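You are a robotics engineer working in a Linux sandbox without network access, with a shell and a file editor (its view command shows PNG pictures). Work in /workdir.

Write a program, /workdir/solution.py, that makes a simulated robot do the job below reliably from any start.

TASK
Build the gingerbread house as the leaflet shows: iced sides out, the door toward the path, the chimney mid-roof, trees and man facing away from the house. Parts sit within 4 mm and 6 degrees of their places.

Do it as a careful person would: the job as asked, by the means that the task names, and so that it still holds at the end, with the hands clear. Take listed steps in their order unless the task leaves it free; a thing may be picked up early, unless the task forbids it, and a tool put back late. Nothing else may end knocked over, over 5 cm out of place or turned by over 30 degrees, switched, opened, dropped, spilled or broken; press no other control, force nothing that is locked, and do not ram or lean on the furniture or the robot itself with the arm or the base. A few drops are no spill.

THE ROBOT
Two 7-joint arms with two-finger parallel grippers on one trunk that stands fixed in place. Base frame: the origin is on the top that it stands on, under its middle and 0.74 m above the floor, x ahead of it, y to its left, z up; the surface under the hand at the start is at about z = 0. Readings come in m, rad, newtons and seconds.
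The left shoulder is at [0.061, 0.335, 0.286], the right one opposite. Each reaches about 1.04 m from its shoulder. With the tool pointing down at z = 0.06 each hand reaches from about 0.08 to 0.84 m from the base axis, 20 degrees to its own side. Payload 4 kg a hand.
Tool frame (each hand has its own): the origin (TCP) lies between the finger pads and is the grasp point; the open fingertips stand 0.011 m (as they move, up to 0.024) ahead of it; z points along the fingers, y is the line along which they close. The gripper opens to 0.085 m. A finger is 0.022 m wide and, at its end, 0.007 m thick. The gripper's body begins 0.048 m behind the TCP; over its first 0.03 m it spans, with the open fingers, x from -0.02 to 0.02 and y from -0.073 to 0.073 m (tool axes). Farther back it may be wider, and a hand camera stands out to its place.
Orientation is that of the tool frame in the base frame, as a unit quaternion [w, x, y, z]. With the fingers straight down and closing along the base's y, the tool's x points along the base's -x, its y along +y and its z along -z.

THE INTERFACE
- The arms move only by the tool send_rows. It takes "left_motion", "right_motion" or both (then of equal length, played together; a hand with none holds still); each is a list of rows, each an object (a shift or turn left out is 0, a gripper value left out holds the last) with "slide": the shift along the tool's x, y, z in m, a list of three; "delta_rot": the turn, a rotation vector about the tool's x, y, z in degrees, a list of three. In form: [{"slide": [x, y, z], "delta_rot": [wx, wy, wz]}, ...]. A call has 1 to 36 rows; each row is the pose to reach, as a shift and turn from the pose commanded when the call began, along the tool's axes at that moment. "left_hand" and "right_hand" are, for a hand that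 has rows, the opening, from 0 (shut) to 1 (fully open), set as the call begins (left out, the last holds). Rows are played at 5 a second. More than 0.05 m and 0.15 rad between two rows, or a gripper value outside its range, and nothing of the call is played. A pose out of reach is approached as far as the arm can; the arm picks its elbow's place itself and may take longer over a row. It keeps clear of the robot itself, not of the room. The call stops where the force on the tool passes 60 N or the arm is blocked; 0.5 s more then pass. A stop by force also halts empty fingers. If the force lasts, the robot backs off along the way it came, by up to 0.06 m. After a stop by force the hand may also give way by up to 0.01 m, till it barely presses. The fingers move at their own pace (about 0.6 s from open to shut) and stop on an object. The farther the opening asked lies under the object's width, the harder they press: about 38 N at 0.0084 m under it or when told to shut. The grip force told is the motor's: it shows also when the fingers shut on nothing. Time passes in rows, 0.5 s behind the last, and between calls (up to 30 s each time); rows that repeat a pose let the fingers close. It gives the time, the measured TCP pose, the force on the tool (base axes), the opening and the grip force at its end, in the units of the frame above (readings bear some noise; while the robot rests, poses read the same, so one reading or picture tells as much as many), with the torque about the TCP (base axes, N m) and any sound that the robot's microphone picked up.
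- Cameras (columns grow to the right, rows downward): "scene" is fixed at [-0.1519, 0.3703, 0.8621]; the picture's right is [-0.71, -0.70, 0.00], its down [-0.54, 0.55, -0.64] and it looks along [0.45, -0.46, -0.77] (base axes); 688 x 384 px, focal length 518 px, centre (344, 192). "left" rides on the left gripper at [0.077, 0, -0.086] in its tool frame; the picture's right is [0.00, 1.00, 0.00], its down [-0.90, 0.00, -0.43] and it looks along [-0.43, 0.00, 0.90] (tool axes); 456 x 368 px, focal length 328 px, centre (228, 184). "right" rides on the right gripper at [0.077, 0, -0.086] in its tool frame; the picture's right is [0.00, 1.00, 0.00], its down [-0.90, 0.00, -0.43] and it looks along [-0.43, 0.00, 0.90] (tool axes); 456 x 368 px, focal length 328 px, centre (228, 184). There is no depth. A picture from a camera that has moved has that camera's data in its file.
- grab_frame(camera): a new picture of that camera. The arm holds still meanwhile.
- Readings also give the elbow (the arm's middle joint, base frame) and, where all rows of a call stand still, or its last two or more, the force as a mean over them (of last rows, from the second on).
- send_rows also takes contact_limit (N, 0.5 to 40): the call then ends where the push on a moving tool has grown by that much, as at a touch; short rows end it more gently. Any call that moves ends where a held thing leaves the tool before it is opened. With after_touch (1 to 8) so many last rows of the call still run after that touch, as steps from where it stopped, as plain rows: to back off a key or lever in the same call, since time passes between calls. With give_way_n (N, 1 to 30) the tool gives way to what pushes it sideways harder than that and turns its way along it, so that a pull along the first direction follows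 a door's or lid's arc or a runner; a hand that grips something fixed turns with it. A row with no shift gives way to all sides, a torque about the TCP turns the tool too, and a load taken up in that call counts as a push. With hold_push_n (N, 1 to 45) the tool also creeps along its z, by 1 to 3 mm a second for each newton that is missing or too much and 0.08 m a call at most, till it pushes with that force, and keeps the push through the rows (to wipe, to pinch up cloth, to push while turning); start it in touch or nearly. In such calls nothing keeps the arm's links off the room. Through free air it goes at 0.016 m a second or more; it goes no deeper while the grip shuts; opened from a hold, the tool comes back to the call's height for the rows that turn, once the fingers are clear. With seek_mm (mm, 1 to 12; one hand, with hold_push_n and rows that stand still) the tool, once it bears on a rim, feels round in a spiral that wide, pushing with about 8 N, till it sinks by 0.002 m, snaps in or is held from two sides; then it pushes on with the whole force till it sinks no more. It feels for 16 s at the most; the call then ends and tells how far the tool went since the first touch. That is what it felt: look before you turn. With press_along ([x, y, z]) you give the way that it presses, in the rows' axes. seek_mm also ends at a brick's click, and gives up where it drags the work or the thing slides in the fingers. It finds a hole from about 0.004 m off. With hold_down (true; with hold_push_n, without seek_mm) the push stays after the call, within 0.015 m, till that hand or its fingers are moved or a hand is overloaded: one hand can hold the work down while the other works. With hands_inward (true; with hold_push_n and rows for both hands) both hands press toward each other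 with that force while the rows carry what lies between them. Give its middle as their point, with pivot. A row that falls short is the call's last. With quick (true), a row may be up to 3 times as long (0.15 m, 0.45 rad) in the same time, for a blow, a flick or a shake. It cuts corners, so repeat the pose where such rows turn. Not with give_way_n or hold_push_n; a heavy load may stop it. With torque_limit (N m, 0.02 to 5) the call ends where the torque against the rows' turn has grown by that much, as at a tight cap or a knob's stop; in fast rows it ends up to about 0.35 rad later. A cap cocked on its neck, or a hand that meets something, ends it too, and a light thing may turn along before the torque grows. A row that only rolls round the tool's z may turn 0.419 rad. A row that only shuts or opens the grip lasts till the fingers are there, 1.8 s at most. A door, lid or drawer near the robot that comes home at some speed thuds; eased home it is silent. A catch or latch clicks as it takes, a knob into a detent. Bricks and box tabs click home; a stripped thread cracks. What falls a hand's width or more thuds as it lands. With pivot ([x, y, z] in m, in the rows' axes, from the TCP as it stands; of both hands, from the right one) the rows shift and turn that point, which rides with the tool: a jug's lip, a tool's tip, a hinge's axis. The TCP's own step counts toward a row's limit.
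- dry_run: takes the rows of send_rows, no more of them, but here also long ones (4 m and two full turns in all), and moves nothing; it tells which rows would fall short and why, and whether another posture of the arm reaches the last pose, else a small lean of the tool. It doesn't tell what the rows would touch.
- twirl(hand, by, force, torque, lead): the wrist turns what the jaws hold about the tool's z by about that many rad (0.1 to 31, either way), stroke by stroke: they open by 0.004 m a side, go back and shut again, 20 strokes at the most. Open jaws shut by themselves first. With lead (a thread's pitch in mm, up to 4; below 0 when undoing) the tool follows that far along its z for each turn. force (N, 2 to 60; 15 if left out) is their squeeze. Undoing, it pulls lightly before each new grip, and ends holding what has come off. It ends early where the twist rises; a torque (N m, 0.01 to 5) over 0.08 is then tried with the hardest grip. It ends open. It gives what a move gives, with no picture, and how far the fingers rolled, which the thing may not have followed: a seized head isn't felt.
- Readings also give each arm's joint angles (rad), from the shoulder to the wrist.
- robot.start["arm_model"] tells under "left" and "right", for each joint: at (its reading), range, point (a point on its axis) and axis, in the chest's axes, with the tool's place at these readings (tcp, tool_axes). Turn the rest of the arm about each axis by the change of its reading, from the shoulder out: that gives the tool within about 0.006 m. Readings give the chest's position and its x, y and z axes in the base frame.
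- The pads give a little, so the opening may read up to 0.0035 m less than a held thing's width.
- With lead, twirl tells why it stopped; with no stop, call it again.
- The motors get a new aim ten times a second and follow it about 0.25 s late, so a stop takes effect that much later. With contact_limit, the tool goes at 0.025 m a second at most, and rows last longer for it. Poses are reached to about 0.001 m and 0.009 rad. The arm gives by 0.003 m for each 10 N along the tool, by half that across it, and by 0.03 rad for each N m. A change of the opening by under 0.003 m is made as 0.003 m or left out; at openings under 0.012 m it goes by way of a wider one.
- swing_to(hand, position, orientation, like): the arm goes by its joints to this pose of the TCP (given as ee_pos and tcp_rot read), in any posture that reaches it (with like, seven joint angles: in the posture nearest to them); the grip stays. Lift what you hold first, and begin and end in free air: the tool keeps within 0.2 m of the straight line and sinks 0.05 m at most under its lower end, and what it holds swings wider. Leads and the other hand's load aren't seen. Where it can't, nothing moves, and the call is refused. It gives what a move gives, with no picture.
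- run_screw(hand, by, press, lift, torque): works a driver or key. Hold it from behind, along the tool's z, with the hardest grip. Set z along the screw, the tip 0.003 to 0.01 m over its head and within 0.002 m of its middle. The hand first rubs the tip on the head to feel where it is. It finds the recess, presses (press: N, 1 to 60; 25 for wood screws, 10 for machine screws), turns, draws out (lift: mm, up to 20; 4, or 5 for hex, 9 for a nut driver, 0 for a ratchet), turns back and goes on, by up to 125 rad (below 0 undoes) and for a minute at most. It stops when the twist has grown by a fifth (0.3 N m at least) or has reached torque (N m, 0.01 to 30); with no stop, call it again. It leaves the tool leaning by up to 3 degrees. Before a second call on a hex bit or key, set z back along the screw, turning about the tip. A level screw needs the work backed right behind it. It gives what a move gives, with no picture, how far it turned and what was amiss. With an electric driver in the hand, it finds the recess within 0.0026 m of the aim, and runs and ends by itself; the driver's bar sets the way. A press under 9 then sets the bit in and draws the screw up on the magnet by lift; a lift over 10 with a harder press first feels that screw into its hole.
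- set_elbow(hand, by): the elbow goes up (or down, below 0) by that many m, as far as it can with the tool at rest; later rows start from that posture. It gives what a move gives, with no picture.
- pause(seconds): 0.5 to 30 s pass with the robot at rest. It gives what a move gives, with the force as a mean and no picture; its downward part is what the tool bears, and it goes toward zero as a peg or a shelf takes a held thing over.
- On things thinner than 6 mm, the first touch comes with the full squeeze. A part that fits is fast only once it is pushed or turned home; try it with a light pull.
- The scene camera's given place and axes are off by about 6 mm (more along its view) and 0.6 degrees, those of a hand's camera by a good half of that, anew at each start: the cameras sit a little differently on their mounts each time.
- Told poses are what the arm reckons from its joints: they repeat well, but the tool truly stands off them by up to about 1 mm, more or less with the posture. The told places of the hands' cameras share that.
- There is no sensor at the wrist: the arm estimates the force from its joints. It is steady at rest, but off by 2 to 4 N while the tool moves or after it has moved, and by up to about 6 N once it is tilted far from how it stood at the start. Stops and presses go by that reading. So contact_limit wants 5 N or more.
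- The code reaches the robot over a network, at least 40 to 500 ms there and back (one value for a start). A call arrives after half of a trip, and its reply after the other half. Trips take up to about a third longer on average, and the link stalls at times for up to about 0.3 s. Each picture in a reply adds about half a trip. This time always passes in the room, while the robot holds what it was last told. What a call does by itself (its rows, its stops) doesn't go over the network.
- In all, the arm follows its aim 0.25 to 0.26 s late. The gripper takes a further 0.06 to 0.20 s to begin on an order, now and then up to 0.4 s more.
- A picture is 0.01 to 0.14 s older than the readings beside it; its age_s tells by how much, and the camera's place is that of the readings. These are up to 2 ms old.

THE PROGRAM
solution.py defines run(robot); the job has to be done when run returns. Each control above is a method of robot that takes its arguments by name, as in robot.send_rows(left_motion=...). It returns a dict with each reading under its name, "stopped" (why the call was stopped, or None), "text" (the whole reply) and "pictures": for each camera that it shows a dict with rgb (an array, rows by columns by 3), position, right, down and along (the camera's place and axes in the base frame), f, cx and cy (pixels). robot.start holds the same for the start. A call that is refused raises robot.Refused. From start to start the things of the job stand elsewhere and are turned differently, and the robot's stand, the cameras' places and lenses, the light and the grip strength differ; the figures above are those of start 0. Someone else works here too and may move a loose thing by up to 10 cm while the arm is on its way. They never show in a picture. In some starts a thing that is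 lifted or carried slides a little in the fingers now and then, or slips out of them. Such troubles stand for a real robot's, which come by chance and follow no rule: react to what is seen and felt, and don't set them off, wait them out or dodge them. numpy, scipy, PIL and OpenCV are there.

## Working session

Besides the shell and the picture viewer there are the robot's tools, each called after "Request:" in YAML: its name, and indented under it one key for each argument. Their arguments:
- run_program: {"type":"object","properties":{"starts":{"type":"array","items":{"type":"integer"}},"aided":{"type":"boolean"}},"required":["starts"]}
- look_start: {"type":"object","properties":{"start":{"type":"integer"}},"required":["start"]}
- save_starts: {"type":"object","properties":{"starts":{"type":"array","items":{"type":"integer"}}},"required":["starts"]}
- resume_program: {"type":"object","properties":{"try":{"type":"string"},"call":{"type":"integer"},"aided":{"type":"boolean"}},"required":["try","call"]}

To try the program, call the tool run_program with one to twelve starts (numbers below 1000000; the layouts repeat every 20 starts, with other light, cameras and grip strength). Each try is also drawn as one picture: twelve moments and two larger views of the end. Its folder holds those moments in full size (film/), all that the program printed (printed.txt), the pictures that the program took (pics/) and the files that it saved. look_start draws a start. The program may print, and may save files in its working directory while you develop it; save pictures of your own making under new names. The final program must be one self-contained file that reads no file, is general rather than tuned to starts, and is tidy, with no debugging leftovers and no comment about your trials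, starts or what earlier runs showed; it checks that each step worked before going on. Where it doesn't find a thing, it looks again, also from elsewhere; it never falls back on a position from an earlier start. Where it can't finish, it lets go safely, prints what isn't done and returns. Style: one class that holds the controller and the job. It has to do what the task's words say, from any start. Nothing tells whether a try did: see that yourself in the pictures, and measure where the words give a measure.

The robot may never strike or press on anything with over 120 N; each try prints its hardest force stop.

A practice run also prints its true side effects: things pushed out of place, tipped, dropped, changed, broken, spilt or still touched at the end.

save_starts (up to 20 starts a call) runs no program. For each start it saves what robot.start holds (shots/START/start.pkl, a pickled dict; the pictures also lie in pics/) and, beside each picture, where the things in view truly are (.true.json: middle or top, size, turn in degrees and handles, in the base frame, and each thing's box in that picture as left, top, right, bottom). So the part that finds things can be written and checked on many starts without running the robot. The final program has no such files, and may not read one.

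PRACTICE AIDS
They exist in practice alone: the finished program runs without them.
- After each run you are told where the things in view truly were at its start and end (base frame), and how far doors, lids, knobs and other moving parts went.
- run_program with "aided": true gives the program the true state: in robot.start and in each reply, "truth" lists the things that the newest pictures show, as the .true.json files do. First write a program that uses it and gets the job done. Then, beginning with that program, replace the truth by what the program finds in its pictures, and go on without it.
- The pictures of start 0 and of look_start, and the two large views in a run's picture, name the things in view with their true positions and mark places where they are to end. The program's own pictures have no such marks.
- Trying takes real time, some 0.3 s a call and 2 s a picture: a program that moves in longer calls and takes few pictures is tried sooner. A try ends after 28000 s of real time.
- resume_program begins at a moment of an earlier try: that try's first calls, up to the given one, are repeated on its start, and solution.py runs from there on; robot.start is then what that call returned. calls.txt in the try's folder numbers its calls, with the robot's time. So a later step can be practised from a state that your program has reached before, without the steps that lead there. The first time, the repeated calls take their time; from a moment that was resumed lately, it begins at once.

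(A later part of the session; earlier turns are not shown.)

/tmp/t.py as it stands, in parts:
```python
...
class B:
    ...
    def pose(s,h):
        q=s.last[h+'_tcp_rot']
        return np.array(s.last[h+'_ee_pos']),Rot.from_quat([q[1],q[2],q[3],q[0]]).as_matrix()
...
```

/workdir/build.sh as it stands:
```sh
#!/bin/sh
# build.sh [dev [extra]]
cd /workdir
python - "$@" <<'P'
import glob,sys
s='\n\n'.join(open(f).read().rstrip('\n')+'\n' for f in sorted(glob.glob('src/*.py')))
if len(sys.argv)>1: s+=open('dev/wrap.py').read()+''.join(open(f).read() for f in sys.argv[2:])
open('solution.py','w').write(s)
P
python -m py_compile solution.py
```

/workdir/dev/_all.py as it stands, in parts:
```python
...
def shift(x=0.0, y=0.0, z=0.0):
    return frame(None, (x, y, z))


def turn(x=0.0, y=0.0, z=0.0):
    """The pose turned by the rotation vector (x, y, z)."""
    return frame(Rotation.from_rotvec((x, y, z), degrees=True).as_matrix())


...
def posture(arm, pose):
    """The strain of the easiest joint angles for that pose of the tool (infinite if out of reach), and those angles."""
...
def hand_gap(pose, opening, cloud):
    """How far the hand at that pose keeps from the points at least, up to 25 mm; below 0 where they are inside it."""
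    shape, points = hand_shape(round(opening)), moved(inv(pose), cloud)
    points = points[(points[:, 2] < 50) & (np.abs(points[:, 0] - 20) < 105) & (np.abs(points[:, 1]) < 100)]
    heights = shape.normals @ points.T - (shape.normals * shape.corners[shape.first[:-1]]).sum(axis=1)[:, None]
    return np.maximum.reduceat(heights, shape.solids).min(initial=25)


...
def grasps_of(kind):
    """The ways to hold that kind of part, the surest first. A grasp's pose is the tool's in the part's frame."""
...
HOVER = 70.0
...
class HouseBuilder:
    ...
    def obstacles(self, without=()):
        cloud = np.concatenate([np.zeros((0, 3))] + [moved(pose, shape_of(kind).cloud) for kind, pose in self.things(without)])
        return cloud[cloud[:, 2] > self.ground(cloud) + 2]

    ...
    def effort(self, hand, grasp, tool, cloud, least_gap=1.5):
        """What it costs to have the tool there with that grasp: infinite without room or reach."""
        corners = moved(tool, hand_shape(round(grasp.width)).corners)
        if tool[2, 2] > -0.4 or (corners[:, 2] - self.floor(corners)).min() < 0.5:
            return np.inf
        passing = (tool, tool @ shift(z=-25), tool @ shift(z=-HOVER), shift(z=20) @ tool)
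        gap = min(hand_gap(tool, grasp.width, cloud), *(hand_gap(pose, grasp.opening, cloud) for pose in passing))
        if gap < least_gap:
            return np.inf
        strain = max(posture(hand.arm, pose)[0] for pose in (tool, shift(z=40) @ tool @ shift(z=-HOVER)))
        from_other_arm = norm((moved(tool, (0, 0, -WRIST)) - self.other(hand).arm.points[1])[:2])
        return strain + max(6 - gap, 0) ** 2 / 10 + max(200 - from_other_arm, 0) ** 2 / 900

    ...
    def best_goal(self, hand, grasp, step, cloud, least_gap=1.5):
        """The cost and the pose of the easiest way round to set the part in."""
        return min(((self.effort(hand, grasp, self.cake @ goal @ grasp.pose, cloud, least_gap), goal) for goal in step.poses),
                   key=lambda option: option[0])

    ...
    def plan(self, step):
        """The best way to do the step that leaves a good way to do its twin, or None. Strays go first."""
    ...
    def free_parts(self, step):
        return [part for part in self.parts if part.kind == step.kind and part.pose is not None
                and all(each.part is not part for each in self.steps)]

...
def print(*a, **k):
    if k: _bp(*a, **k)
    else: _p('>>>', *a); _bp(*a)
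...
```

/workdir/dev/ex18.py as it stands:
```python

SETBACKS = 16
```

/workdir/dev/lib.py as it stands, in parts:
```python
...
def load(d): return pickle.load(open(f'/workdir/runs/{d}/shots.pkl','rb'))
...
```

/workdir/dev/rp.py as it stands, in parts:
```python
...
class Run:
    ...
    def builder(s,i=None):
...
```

```bash
cd /workdir && cat > e9.py <<'E'
from dev.ed import *
sub(F,'''        passing = (tool, tool @ shift(z=-25), tool @ shift(z=-HOVER), shift(z=20) @ tool)
        gap = min(hand_gap(tool, grasp.width, cloud), *(hand_gap(pose, grasp.opening, cloud) for pose in passing))
''','''        gap = min(*(hand_gap(shift(z=up) @ tool, grasp.width, cloud) for up in (0, 7, 14, 21)),
                  *(hand_gap(tool @ shift(z=-back), grasp.opening, cloud) for back in (0, 25, HOVER)))
''')
E
./py e9.py && ./build.sh dev dev/ex18.py && cat > dev/t_gap.py <<'E'
from dev.rp import *
R=Run('031_start211'); b=R.builder(51)
step=next(s for s in b.steps if not s.part); print(step.kind)
part=b.free_parts(step)[0]; cloud=b.obstacles([part])
for g in grasps_of('roof'):
    if g.hold in('edge','knob') and g.pose[1,2]>0 and g.cost<7:
        tool=b.cake@step.poses[0]@g.pose
        print(g.hold,six(g.pose).round(0),round(g.opening),'%.1f'%g.cost,['%.1f'%hand_gap(shift(z=u)@tool,g.width,cloud) for u in (0,4,7,10,14,17,21)],['%.1f'%b.effort(h,g,tool,cloud) for h in b.hands],['%.1f'%b.effort(h,g,part.pose@g.pose,cloud) for h in b.hands])
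w=b.plan(step); print(w.hand.name,six(w.grasp.pose),w.cost,w.two_hands)
E
./py dev/t_gap.py 2>&1 | tail -80
```

```text
roof
knob [  0. -29.  34.   0. 127. 127.] 33 0.0 ['9.7', '12.8', '15.0', '16.2', '18.3', '20.2', '23.3'] ['inf', 'inf'] ['0.0', '0.9']
knob [  0. -29.  34. -90.  -0.  -0.] 33 0.0 ['9.7', '12.8', '15.0', '16.2', '18.3', '20.2', '23.3'] ['inf', 'inf'] ['0.0', '0.9']
knob [   0.  -29.   34.  -30. -110. -110.] 33 0.5 ['9.4', '12.2', '13.7', '14.9', '18.0', '20.3', '23.2'] ['inf', 'inf'] ['0.0', '0.9']
knob [  0. -29.  34. -88.  24.  24.] 33 0.5 ['9.4', '12.2', '13.7', '14.9', '18.0', '20.3', '23.2'] ['inf', 'inf'] ['0.0', '0.9']
knob [  0. -29.  34. -88. -24. -24.] 33 0.5 ['9.2', '12.5', '13.4', '14.9', '18.0', '20.3', '23.3'] ['inf', 'inf'] ['0.0', '0.9']
knob [  0. -29.  34. -30. 110. 110.] 33 0.5 ['9.2', '12.5', '13.4', '14.9', '18.0', '20.3', '23.3'] ['inf', 'inf'] ['0.2', '0.9']
knob [  0. -29.  34. -52. -91. -91.] 33 0.9 ['8.8', '10.7', '12.7', '14.7', '16.6', '19.1', '19.9'] ['inf', 'inf'] ['0.0', '0.9']
knob [  0. -29.  34. -81.  47.  47.] 33 0.9 ['8.8', '10.7', '12.7', '14.7', '16.6', '19.1', '19.9'] ['inf', 'inf'] ['0.0', '0.9']
knob [  0. -29.  34. -81. -47. -47.] 33 0.9 ['8.9', '10.4', '12.5', '15.0', '17.0', '19.6', '19.6'] ['inf', 'inf'] ['0.0', '0.9']
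knob [  0. -29.  34. -52.  91.  91.] 33 0.9 ['8.9', '10.4', '12.5', '15.0', '17.0', '19.6', '19.6'] ['inf', 'inf'] ['0.0', '0.9']
knob [  0. -29.  34. -69. -69. -69.] 33 1.0 ['8.6', '11.1', '12.5', '14.0', '16.6', '18.6', '18.8'] ['inf', 'inf'] ['0.0', '0.9']
knob [  0. -29.  34. -69.  69.  69.] 33 1.0 ['8.6', '11.1', '12.5', '14.0', '16.6', '18.6', '18.8'] ['inf', 'inf'] ['0.0', '0.9']
edge [  0.  -8.  36.   0. 127. 127.] 85 4.0 ['-3.2', '-1.3', '1.0', '3.3', '6.3', '8.6', '10.9'] ['inf', 'inf'] ['inf', 'inf']
edge [  0.  -8.  36. -90.  -0.  -0.] 85 4.0 ['-3.2', '-1.3', '1.0', '3.3', '6.3', '8.6', '10.9'] ['inf', 'inf'] ['inf', 'inf']
edge [-21.  -8.  36.   0. 127. 127.] 85 4.4 ['-3.3', '-1.4', '0.9', '3.2', '5.1', '5.1', '5.1'] ['inf', 'inf'] ['inf', 'inf']
edge [-21.  -8.  36. -90.  -0.  -0.] 85 4.4 ['-3.3', '-1.4', '0.9', '3.2', '5.1', '5.1', '5.1'] ['inf', 'inf'] ['inf', 'inf']
edge [ 21.  -8.  36.   0. 127. 127.] 85 4.4 ['-3.1', '-1.3', '1.0', '3.3', '5.0', '5.1', '5.1'] ['inf', 'inf'] ['inf', 'inf']
edge [ 21.  -8.  36. -90.  -0.  -0.] 85 4.4 ['-3.1', '-1.3', '1.0', '3.3', '5.0', '5.1', '5.1'] ['inf', 'inf'] ['inf', 'inf']
edge [  0. -14.  36.   0. 127. 127.] 85 4.5 ['1.1', '4.2', '6.5', '8.2', '9.8', '11.0', '12.5'] ['inf', 'inf'] ['inf', 'inf']
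edge [  0. -14.  36. -90.  -0.  -0.] 85 4.5 ['1.1', '4.2', '6.5', '8.2', '9.8', '11.0', '12.5'] ['inf', 'inf'] ['inf', 'inf']
edge [-21. -14.  36.   0. 127. 127.] 85 4.9 ['1.1', '4.1', '5.1', '5.1', '5.1', '5.1', '6.6'] ['inf', 'inf'] ['1.2', '1.8']
edge [-21. -14.  36. -90.  -0.  -0.] 85 4.9 ['1.1', '4.1', '5.1', '5.1', '5.1', '5.1', '6.6'] ['inf', 'inf'] ['1.2', '1.8']
edge [ 21. -14.  36.   0. 127. 127.] 85 4.9 ['1.2', '4.2', '5.0', '5.1', '5.1', '5.1', '6.3'] ['inf', 'inf'] ['inf', 'inf']
edge [ 21. -14.  36. -90.  -0.  -0.] 85 4.9 ['1.2', '4.2', '5.0', '5.1', '5.1', '5.1', '6.3'] ['inf', 'inf'] ['inf', 'inf']
edge [-46.  -8.  36.   0. 127. 127.] 85 4.9 ['-3.5', '-1.4', '-1.6', '-3.5', '-3.5', '-2.3', '0.8'] ['inf', 'inf'] ['inf', 'inf']
edge [-46.  -8.  36. -90.  -0.  -0.] 85 4.9 ['-3.5', '-1.4', '-1.6', '-3.5', '-3.5', '-2.3', '0.8'] ['inf', 'inf'] ['inf', 'inf']
edge [ 46.  -8.  36.   0. 127. 127.] 85 4.9 ['-3.2', '-1.2', '-1.7', '-3.6', '-3.6', '-2.4', '0.7'] ['inf', 'inf'] ['inf', 'inf']
edge [ 46.  -8.  36. -90.  -0.  -0.] 85 4.9 ['-3.2', '-1.2', '-1.7', '-3.6', '-3.6', '-2.4', '0.7'] ['inf', 'inf'] ['inf', 'inf']
edge [  0.  -8.  36.   0. 127. 127.] 78 5.0 ['-3.2', '-1.3', '1.0', '3.3', '6.3', '8.6', '10.9'] ['inf', 'inf'] ['inf', 'inf']
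edge [  0.  -8.  36. -90.  -0.  -0.] 78 5.0 ['-3.2', '-1.3', '1.0', '3.3', '6.3', '8.6', '10.9'] ['inf', 'inf'] ['inf', 'inf']
edge [-21.  -8.  36.   0. 127. 127.] 78 5.4 ['-3.3', '-1.4', '0.9', '3.2', '5.1', '5.1', '5.1'] ['inf', 'inf'] ['inf', 'inf']
edge [-21.  -8.  36. -90.  -0.  -0.] 78 5.4 ['-3.3', '-1.4', '0.9', '3.2', '5.1', '5.1', '5.1'] ['inf', 'inf'] ['inf', 'inf']
edge [ 21.  -8.  36.   0. 127. 127.] 78 5.4 ['-3.1', '-1.3', '1.0', '3.3', '5.0', '5.1', '5.1'] ['inf', 'inf'] ['inf', 'inf']
edge [ 21.  -8.  36. -90.  -0.  -0.] 78 5.4 ['-3.1', '-1.3', '1.0', '3.3', '5.0', '5.1', '5.1'] ['inf', 'inf'] ['inf', 'inf']
edge [-46. -14.  36.   0. 127. 127.] 85 5.4 ['1.0', '0.3', '-1.6', '-1.3', '1.0', '3.2', '6.3'] ['inf', 'inf'] ['inf', 'inf']
edge [-46. -14.  36. -90.  -0.  -0.] 85 5.4 ['1.0', '0.3', '-1.6', '-1.3', '1.0', '3.2', '6.3'] ['inf', 'inf'] ['inf', 'inf']
edge [ 46. -14.  36.   0. 127. 127.] 85 5.4 ['1.2', '0.2', '-1.7', '-1.5', '0.8', '3.1', '6.2'] ['inf', 'inf'] ['1.7', '3.4']
edge [ 46. -14.  36. -90.  -0.  -0.] 85 5.4 ['1.2', '0.2', '-1.7', '-1.5', '0.8', '3.1', '6.2'] ['inf', 'inf'] ['1.6', '3.4']
edge [  0. -14.  36.   0. 127. 127.] 78 5.5 ['1.1', '4.2', '6.5', '8.2', '9.8', '11.0', '12.5'] ['inf', 'inf'] ['0.4', '1.3']
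edge [  0. -14.  36. -90.  -0.  -0.] 78 5.5 ['1.1', '4.2', '6.5', '8.2', '9.8', '11.0', '12.5'] ['inf', 'inf'] ['0.4', '1.3']
edge [-21. -14.  36.   0. 127. 127.] 78 5.9 ['1.1', '4.1', '5.1', '5.1', '5.1', '5.1', '6.6'] ['inf', 'inf'] ['0.3', '0.9']
edge [-21. -14.  36. -90.  -0.  -0.] 78 5.9 ['1.1', '4.1', '5.1', '5.1', '5.1', '5.1', '6.6'] ['inf', 'inf'] ['0.3', '0.9']
edge [ 21. -14.  36.   0. 127. 127.] 78 5.9 ['1.2', '4.2', '5.0', '5.1', '5.1', '5.1', '6.3'] ['inf', 'inf'] ['0.4', '1.7']
edge [ 21. -14.  36. -90.  -0.  -0.] 78 5.9 ['1.2', '4.2', '5.0', '5.1', '5.1', '5.1', '6.3'] ['inf', 'inf'] ['0.4', '1.7']
edge [-46.  -8.  36.   0. 127. 127.] 78 5.9 ['-3.5', '-1.4', '-1.6', '-3.5', '-3.5', '-2.3', '0.8'] ['inf', 'inf'] ['inf', 'inf']
edge [-46.  -8.  36. -90.  -0.  -0.] 78 5.9 ['-3.5', '-1.4', '-1.6', '-3.5', '-3.5', '-2.3', '0.8'] ['inf', 'inf'] ['inf', 'inf']
edge [ 46.  -8.  36.   0. 127. 127.] 78 5.9 ['-3.2', '-1.2', '-1.7', '-3.6', '-3.6', '-2.4', '0.7'] ['inf', 'inf'] ['inf', 'inf']
edge [ 46.  -8.  36. -90.  -0.  -0.] 78 5.9 ['-3.2', '-1.2', '-1.7', '-3.6', '-3.6', '-2.4', '0.7'] ['inf', 'inf'] ['inf', 'inf']
edge [-46. -14.  36.   0. 127. 127.] 78 6.4 ['1.0', '0.3', '-1.6', '-1.3', '1.0', '3.2', '6.3'] ['inf', 'inf'] ['0.3', '0.6']
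edge [-46. -14.  36. -90.  -0.  -0.] 78 6.4 ['1.0', '0.3', '-1.6', '-1.3', '1.0', '3.2', '6.3'] ['inf', 'inf'] ['0.3', '0.6']
edge [ 46. -14.  36.   0. 127. 127.] 78 6.4 ['1.2', '0.2', '-1.7', '-1.5', '0.8', '3.1', '6.2'] ['inf', 'inf'] ['0.4', '2.1']
edge [ 46. -14.  36. -90.  -0.  -0.] 78 6.4 ['1.2', '0.2', '-1.7', '-1.5', '0.8', '3.1', '6.2'] ['inf', 'inf'] ['0.3', '2.1']
edge [  0. -16.  36.   0. 127. 127.] 85 6.5 ['2.9', '6.0', '8.2', '9.2', '11.0', '11.9', '13.7'] ['inf', 'inf'] ['2.0', '2.9']
edge [  0. -16.  36. -90.  -0.  -0.] 85 6.5 ['2.9', '6.0', '8.2', '9.2', '11.0', '11.9', '13.7'] ['inf', 'inf'] ['1.9', '2.9']
edge [-21. -16.  36.   0. 127. 127.] 85 6.9 ['2.9', '5.1', '5.1', '5.1', '5.1', '5.5', '8.4'] ['2.5', 'inf'] ['0.4', '0.9']
edge [-21. -16.  36. -90.  -0.  -0.] 85 6.9 ['2.9', '5.1', '5.1', '5.1', '5.1', '5.5', '8.4'] ['2.5', 'inf'] ['0.3', '0.9']
edge [ 21. -16.  36.   0. 127. 127.] 85 6.9 ['2.9', '5.0', '5.0', '5.1', '5.1', '5.3', '8.1'] ['inf', 'inf'] ['inf', 'inf']
edge [ 21. -16.  36. -90.  -0.  -0.] 85 6.9 ['2.9', '5.0', '5.0', '5.1', '5.1', '5.3', '8.1'] ['inf', 'inf'] ['inf', 'inf']
left [-21.  -15.8  36.  -90.   -0.   -0. ] 10.248011699040505 False
```

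```bash
cd /workdir && ls shots | tr '\n' ' '; grep -h "calibrate" runs/025*/log.txt runs/030*/log.txt | head -2; cat > dev/t_rng.py <<'E'
from dev.rp import *
import glob,json
xs=[]
for d in sorted(glob.glob('shots/*')):
    for f in glob.glob(d+'/pics/*scene.true.json')+glob.glob(d+'/*scene.true.json'):
        T=json.load(open(f)); T=T['things'] if isinstance(T,dict) and 'things' in T else T
        c=[t for t in T if t['name']=='cake board']
        if c: xs.append((int(d.split('/')[-1]),*np.round(np.array(c[0].get('centre',c[0].get('middle')))[:2]*1000),c[0].get('yaw')))
print(sorted(xs))
E
./py dev/t_rng.py
```

```text
0 1 10 11 12 13 14 15 16 17 18 19 2 3 4 5 6 7 8 9 [  22.5 c11 cpu1] calibrate left True sup 0.93 [-0.5 -0.9 -4.7  0.2 -0.2 -0.1] 
[  48.4 c25 cpu2] calibrate right True sup 0.95 [ 3.2  1.4 -1.5 -0.3 -0.3  0.2] 
[(0, np.float64(309.0), np.float64(20.0), -91.0), (1, np.float64(299.0), np.float64(28.0), -93.0), (2, np.float64(335.0), np.float64(15.0), 178.0), (3, np.float64(326.0), np.float64(35.0), -91.0), (4, np.float64(322.0), np.float64(21.0), -89.0), (5, np.float64(326.0), np.float64(6.0), -91.0), (6, np.float64(319.0), np.float64(2.0), -90.0), (7, np.float64(360.0), np.float64(42.0), -6.0), (8, np.float64(319.0), np.float64(44.0), -90.0), (9, np.float64(319.0), np.float64(13.0), -89.0), (10, np.float64(320.0), np.float64(3.0), -90.0), (11, np.float64(271.0), np.float64(37.0), -89.0), (12, np.float64(320.0), np.float64(-45.0), -89.0), (13, np.float64(321.0), np.float64(18.0), -88.0), (14, np.float64(316.0), np.float64(20.0), -93.0), (15, np.float64(320.0), np.float64(45.0), -91.0), (16, np.float64(307.0), np.float64(32.0), -93.0), (17, np.float64(332.0), np.float64(-25.0), -90.0), (18, np.float64(283.0), np.float64(37.0), -94.0), (19, np.float64(325.0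), np.float64(5.0), -89.0)]
```

```bash
cd /workdir && cat > dev/t_reach.py <<'E'
from dev.rp import *
R=Run('031_start211'); b=R.builder(51)
c0,b0=b.cake.copy(),b.board.copy()
def setup(x,y,yaw,n):
    b.cake=shift(x,y,22)@turn(z=yaw); b.board=shift(x+5,y,12)@turn(z=0)
    for p,s in zip(b.parts,b.steps): p.kind=s.kind; p.pose=None; s.part=None
    for p,s in list(zip(b.parts,b.steps))[:n]: p.pose=b.cake@s.poses[0]; s.part=p
import sys
for x in (240,255,271,290,320,360,390):
  for y in (-60,0,37,60):
    out=[]
    for n in (4,5):
        setup(x,y,-90,n); s=b.steps[n]; cloud=b.obstacles()
        best={}
        for g in grasps_of('roof'):
            if g.cost>7.1: break
            for h in b.hands:
                if best.get(g.hold,(99,))[0]<g.cost: continue
                c=g.cost+b.best_goal(h,g,s,cloud)[0]
                if c<best.get(g.hold,(99,))[0]: best[g.hold]=(round(c,1),h.name[0])
        g=grasps_of('roof')[0]; t=b.cake@s.poses[0]@g.pose
        out.append((' '.join(f'{k}:{v[0]}{v[1]}' for k,v in best.items()), ['%.1f/%.1f/%.1f'%(posture(h.arm,t)[0],posture(h.arm,shift(z=40)@t@shift(z=-30))[0],posture(h.arm,shift(z=40)@t@shift(z=-70))[0]) for h in b.hands]))
    print(x,y,*out,flush=True)
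E
timeout 560 ./py dev/t_reach.py
```

```text
240 -60 ('face:6.7r', ['0.6/inf/inf', 'inf/inf/1.5']) ('knob:0.4r edge:6.4r', ['1.7/1.3/1.1', '0.0/0.0/0.4'])
240 0 ('edge:5.1l face:7.2l', ['0.0/0.5/inf', 'inf/1.9/1.4']) ('edge:7.6r', ['inf/2.0/1.5', '0.0/0.5/inf'])
240 37 ('knob:0.8l edge:4.3l face:7.3l', ['0.0/0.1/0.8', 'inf/1.6/1.2']) ('', ['inf/inf/1.5', '0.2/1.7/inf'])
240 60 ('knob:0.4l edge:4.1l face:7.3l', ['0.0/0.0/0.4', '2.0/1.3/1.1']) ('', ['inf/inf/1.5', '0.6/inf/inf'])
255 -60 ('edge:6.6r face:6.7r', ['0.7/inf/inf', 'inf/1.7/1.1']) ('knob:0.4r edge:6.4r', ['1.4/1.0/0.8', '0.0/0.0/0.4'])
255 0 ('edge:5.2l face:7.0l', ['0.0/0.6/inf', 'inf/1.5/1.1']) ('edge:7.7r', ['inf/1.5/1.1', '0.0/0.6/inf'])
255 37 ('knob:0.8l edge:4.4l face:7.1l', ['0.0/0.1/0.8', '1.9/1.2/0.9']) ('edge:8.5l', ['inf/1.7/1.1', '0.2/1.8/inf'])
255 60 ('knob:0.4l edge:4.1l face:7.1l', ['0.0/0.0/0.4', '1.5/1.0/0.8']) ('edge:8.7l', ['inf/1.7/1.1', '0.7/inf/inf'])
271 -60 ('knob:2.2r edge:6.0r face:6.7r', ['0.8/inf/inf', '2.2/1.2/0.8']) ('knob:0.5r edge:6.5r', ['1.0/0.7/0.5', '0.0/0.0/0.5'])
271 0 ('knob:1.7r edge:5.3l face:6.9l', ['0.0/0.7/inf', '1.7/1.1/0.8']) ('knob:1.7l edge:7.8r', ['1.7/1.1/0.8', '0.0/0.7/inf'])
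271 37 ('knob:0.9l edge:4.4l face:6.9l', ['0.0/0.1/0.9', '1.4/0.8/0.6']) ('knob:2.1l edge:8.0l', ['2.1/1.2/0.8', '0.3/inf/inf'])
271 60 ('knob:0.5l edge:4.1l face:7.0l', ['0.0/0.0/0.5', '1.1/0.7/0.5']) ('knob:2.2l edge:8.1l', ['2.2/1.3/0.8', '0.9/inf/inf'])
290 -60 ('knob:1.5r edge:5.5r face:6.7r', ['1.0/inf/inf', '1.5/0.8/0.4']) ('knob:0.5r edge:6.5r', ['0.8/0.4/0.3', '0.0/0.0/0.5'])
290 0 ('knob:1.2r edge:5.2r face:6.9l', ['0.0/0.8/inf', '1.2/0.7/0.4']) ('knob:1.2l edge:7.4l', ['1.2/0.7/0.5', '0.0/0.8/inf'])
290 37 ('knob:0.9r edge:4.5l face:6.9l', ['0.0/0.2/1.1', '0.9/0.5/0.4']) ('knob:1.4l edge:7.6l', ['1.4/0.8/0.5', '0.4/inf/inf'])
290 60 ('knob:0.5l edge:4.2l face:6.9l', ['0.0/0.0/0.5', '0.7/0.4/0.3']) ('knob:1.5l edge:7.6l', ['1.5/0.8/0.5', '1.0/inf/inf'])
320 -60 ('knob:0.7r edge:4.8r face:6.8r', ['1.5/inf/inf', '0.7/0.3/0.1']) ('knob:0.3l edge:6.6l', ['0.3/0.2/0.1', '0.0/0.1/0.7'])
320 0 ('knob:0.6r edge:4.6r face:6.9l', ['0.1/1.0/inf', '0.6/0.3/0.2']) ('knob:0.6l edge:6.8l', ['0.6/0.3/0.2', '0.1/1.0/inf'])
320 37 ('knob:0.4r edge:4.4r face:6.9l', ['0.0/0.3/1.3', '0.4/0.2/0.1']) ('knob:0.7l edge:7.0l', ['0.7/0.3/0.2', '0.6/inf/inf'])
320 60 ('knob:0.3r edge:4.3l face:6.9l', ['0.0/0.1/0.7', '0.3/0.2/0.1']) ('knob:0.7l edge:7.0l', ['0.7/0.3/0.1', '1.5/inf/inf'])
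360 -60 ('knob:0.2r edge:4.2r face:6.8r', ['inf/inf/inf', '0.2/0.1/0.1']) ('knob:0.2l edge:6.5l', ['0.2/0.1/0.1', '0.0/0.1/1.0'])
360 0 ('knob:0.2r edge:4.2r face:6.8r', ['0.2/1.6/inf', '0.2/0.1/0.1']) ('knob:0.2l edge:6.5l', ['0.2/0.1/0.1', '0.2/1.6/inf'])
360 37 ('knob:0.2r edge:4.2r face:6.9l', ['0.0/0.5/inf', '0.2/0.1/0.1']) ('knob:0.2l edge:6.5l', ['0.2/0.1/0.1', '1.1/inf/inf'])
360 60 ('knob:0.2r edge:4.2r face:6.9l', ['0.0/0.1/1.0', '0.2/0.1/0.1']) ('knob:0.2l edge:6.5l', ['0.2/0.1/0.1', 'inf/inf/inf'])
390 -60 ('knob:0.1r edge:4.1r face:6.8r', ['inf/inf/inf', '0.1/0.1/0.1']) ('knob:0.2l edge:6.4l', ['0.2/0.1/0.1', '0.0/0.3/1.4'])
390 0 ('knob:0.2r edge:4.2r face:6.8r', ['0.4/inf/inf', '0.2/0.1/0.1']) ('knob:0.2l edge:6.4l', ['0.2/0.1/0.1', '0.4/inf/inf'])
390 37 ('knob:0.2r edge:4.2r face:6.8r', ['0.0/0.7/inf', '0.2/0.1/0.1']) ('knob:0.1l edge:6.4l', ['0.1/0.1/0.1', 'inf/inf/inf'])
390 60 ('knob:0.2r edge:4.2r face:6.9l', ['0.0/0.3/1.4', '0.2/0.1/0.1']) ('knob:0.1l edge:6.4l', ['0.1/0.1/0.1', 'inf/inf/inf'])
```

```bash
cd /workdir && awk 'length>120{print FILENAME":"FNR": "$0}' src/*.py; python -m pyflakes --version 2>&1 | head -1
```

```text
src/b_shapes.py:189:               (14, [(a + 7, tip - 52), (a + 31, tip - 58), (a + 32.5, tip - 48), (a + 28, tip - 43.5), (a + 7, tip - 37)]),
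src/d_vision.py:71:                            good=np.where(change[rows, best] > 0.4, 1, 0.4 * (shading[rows, best] > 0.12)) * (peak > 0.04),
src/d_vision.py:111:                                    trusted @ misses - stiffness * np.r_[offset(start, pose), mount, squash - squeeze[0]])
src/d_vision.py:281:     band = cv2.remap(view.rgb, np.float32(line[:, None] + np.arange(-80, 81)[:, None] * (0.25, 0)), None, cv2.INTER_CUBIC)
src/d_vision.py:336:     Most likely it sits as it did. Else it has slid, rather downward than sideways; it tilts only when pressed on something.
src/d_vision.py:344:     slid = 4 + np.hypot(x, z) / 15 + np.minimum(3 * (x * down_z - z * down_x) ** 2 + 9 * (x * down_x + z * down_z < 0), 4.5)
src/d_vision.py:356:     holds = np.array([shift(x, 0, z) @ PADS @ turn(y=tilt) @ turn(z=roll) @ inv(grasp.pose @ PADS) for x, z, tilt, roll in slips])
src/e_arms.py:16:                            points=moved(chest, 1000 * np.array(model["point"])), axes=axes / norm(axes, axis=1)[:, None],
src/e_arms.py:46:     joints[:, 6] = np.arctan2((np.cross(tools[:, :3, 0], pose[:3, 0]) * axes[:, 6]).sum(axis=1), tools[:, :3, 0] @ pose[:3, 0])
src/e_arms.py:55:         step = (slopes @ np.linalg.solve(slopes.transpose(0, 2, 1) @ slopes + 100 * np.eye(6), error[..., None]))[..., 0]
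src/e_arms.py:128:             tip, upright = shift(z=fingertip(grasp.width)), frame(Rotation.align_vectors(down, (0, 0, 1))[0].as_matrix())
src/f_job.py:8:          ("roof", shift(0, 30, 100) @ turn(z=90) @ SLOPE, 17, 4), ("roof", shift(0, 30, 100) @ turn(z=-90) @ SLOPE, 17, 4),
src/f_job.py:28:         self.hands = [SimpleNamespace(name=name, arm=arm_of(robot.start, name), bias=np.zeros(3), mount=np.eye(4), tint=None,
src/f_job.py:29:                                       load=None, parked=False, park=shift(270, 500 * side, 300) @ turn(z=130 * side) @ DOWN)
src/f_job.py:56:         return {f"{hand.name}_motion": [{"slide": (step[:3] / 1000).tolist(), "delta_rot": step[3:].tolist()} for step in steps]}
src/f_job.py:114:                                           orientation=orientation.tolist(), like=posture(hand.arm, hand.park)[1].tolist()))
src/f_job.py:160:         cloud = np.concatenate([np.zeros((0, 3))] + [moved(pose, shape_of(kind).cloud) for kind, pose in self.things(without)])
src/f_job.py:202:         return SimpleNamespace(pose=told @ hand.mount, tool=tool, focal=picture["f"], rgb=rgb, shares=colour_shares(rgb),
src/f_job.py:270:         """Finds how the camera truly sits on its mount from its pictures of the cake board. Tells whether they show it."""
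src/f_job.py:350:         goals = [self.cake @ shift(y=y) @ step.poses[0] for step in self.steps if step.kind == part.kind and not step.part
src/f_job.py:373:             best = max((best_fit(*evidence, kind, guesses) for kind in missing), key=lambda found: (found.sure, found.merit))
src/f_job.py:451:         return min(((self.effort(hand, grasp, self.cake @ goal @ grasp.pose, cloud, least_gap), goal) for goal in step.poses),
src/f_job.py:477:         """Hand, grasp and shift of the straight pushes with shut fingers that the part has room for, the shortest first."""
src/f_job.py:484:             overlaps = [(core.query(moved(inv(each @ pose), cloud), distance_upper_bound=2)[0] < 2).sum() for each in shifts]
src/f_job.py:518:             way.cost += sum(min(self.best_way(twin, part).cost, 40) for twin in twins for part in parts if part is not way.part)
src/f_job.py:520:         return best if np.isfinite(best.cost) else next(filter(None, (self.way_to_free(step, part) for part in parts)), None)
src/f_job.py:528:         return bool((np.abs(moved(inv(self.cake) @ part.pose, shape_of(part.kind).corners)[:, :2]).max(axis=1) < 95).any())
src/f_job.py:540:             cost = grasp.cost + max(12 - gap, 0) / 3 + self.best_goal(taker, grasp, step, cloud)[0] if gap > 4 else np.inf
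src/f_job.py:547:             points = np.r_[moved(held, hand_shape(85).cloud), moved(grasp.pose, hand_shape(85).cloud), shape_of(step.kind).corners]
src/f_job.py:549:             poses = [shift(x, y, 100) @ turn(y=pitch) @ upright for x, y, pitch in product((290, 370), (-150, 150), pitches)]
src/f_job.py:633:             found, as_before = (fit_held(*seen, slipped(slip[None]) @ load.first, (0.1, 0.5, 0.1, 0.7, 0.1, 0.7), squeeze)
python3.13: No module named pyflakes
```

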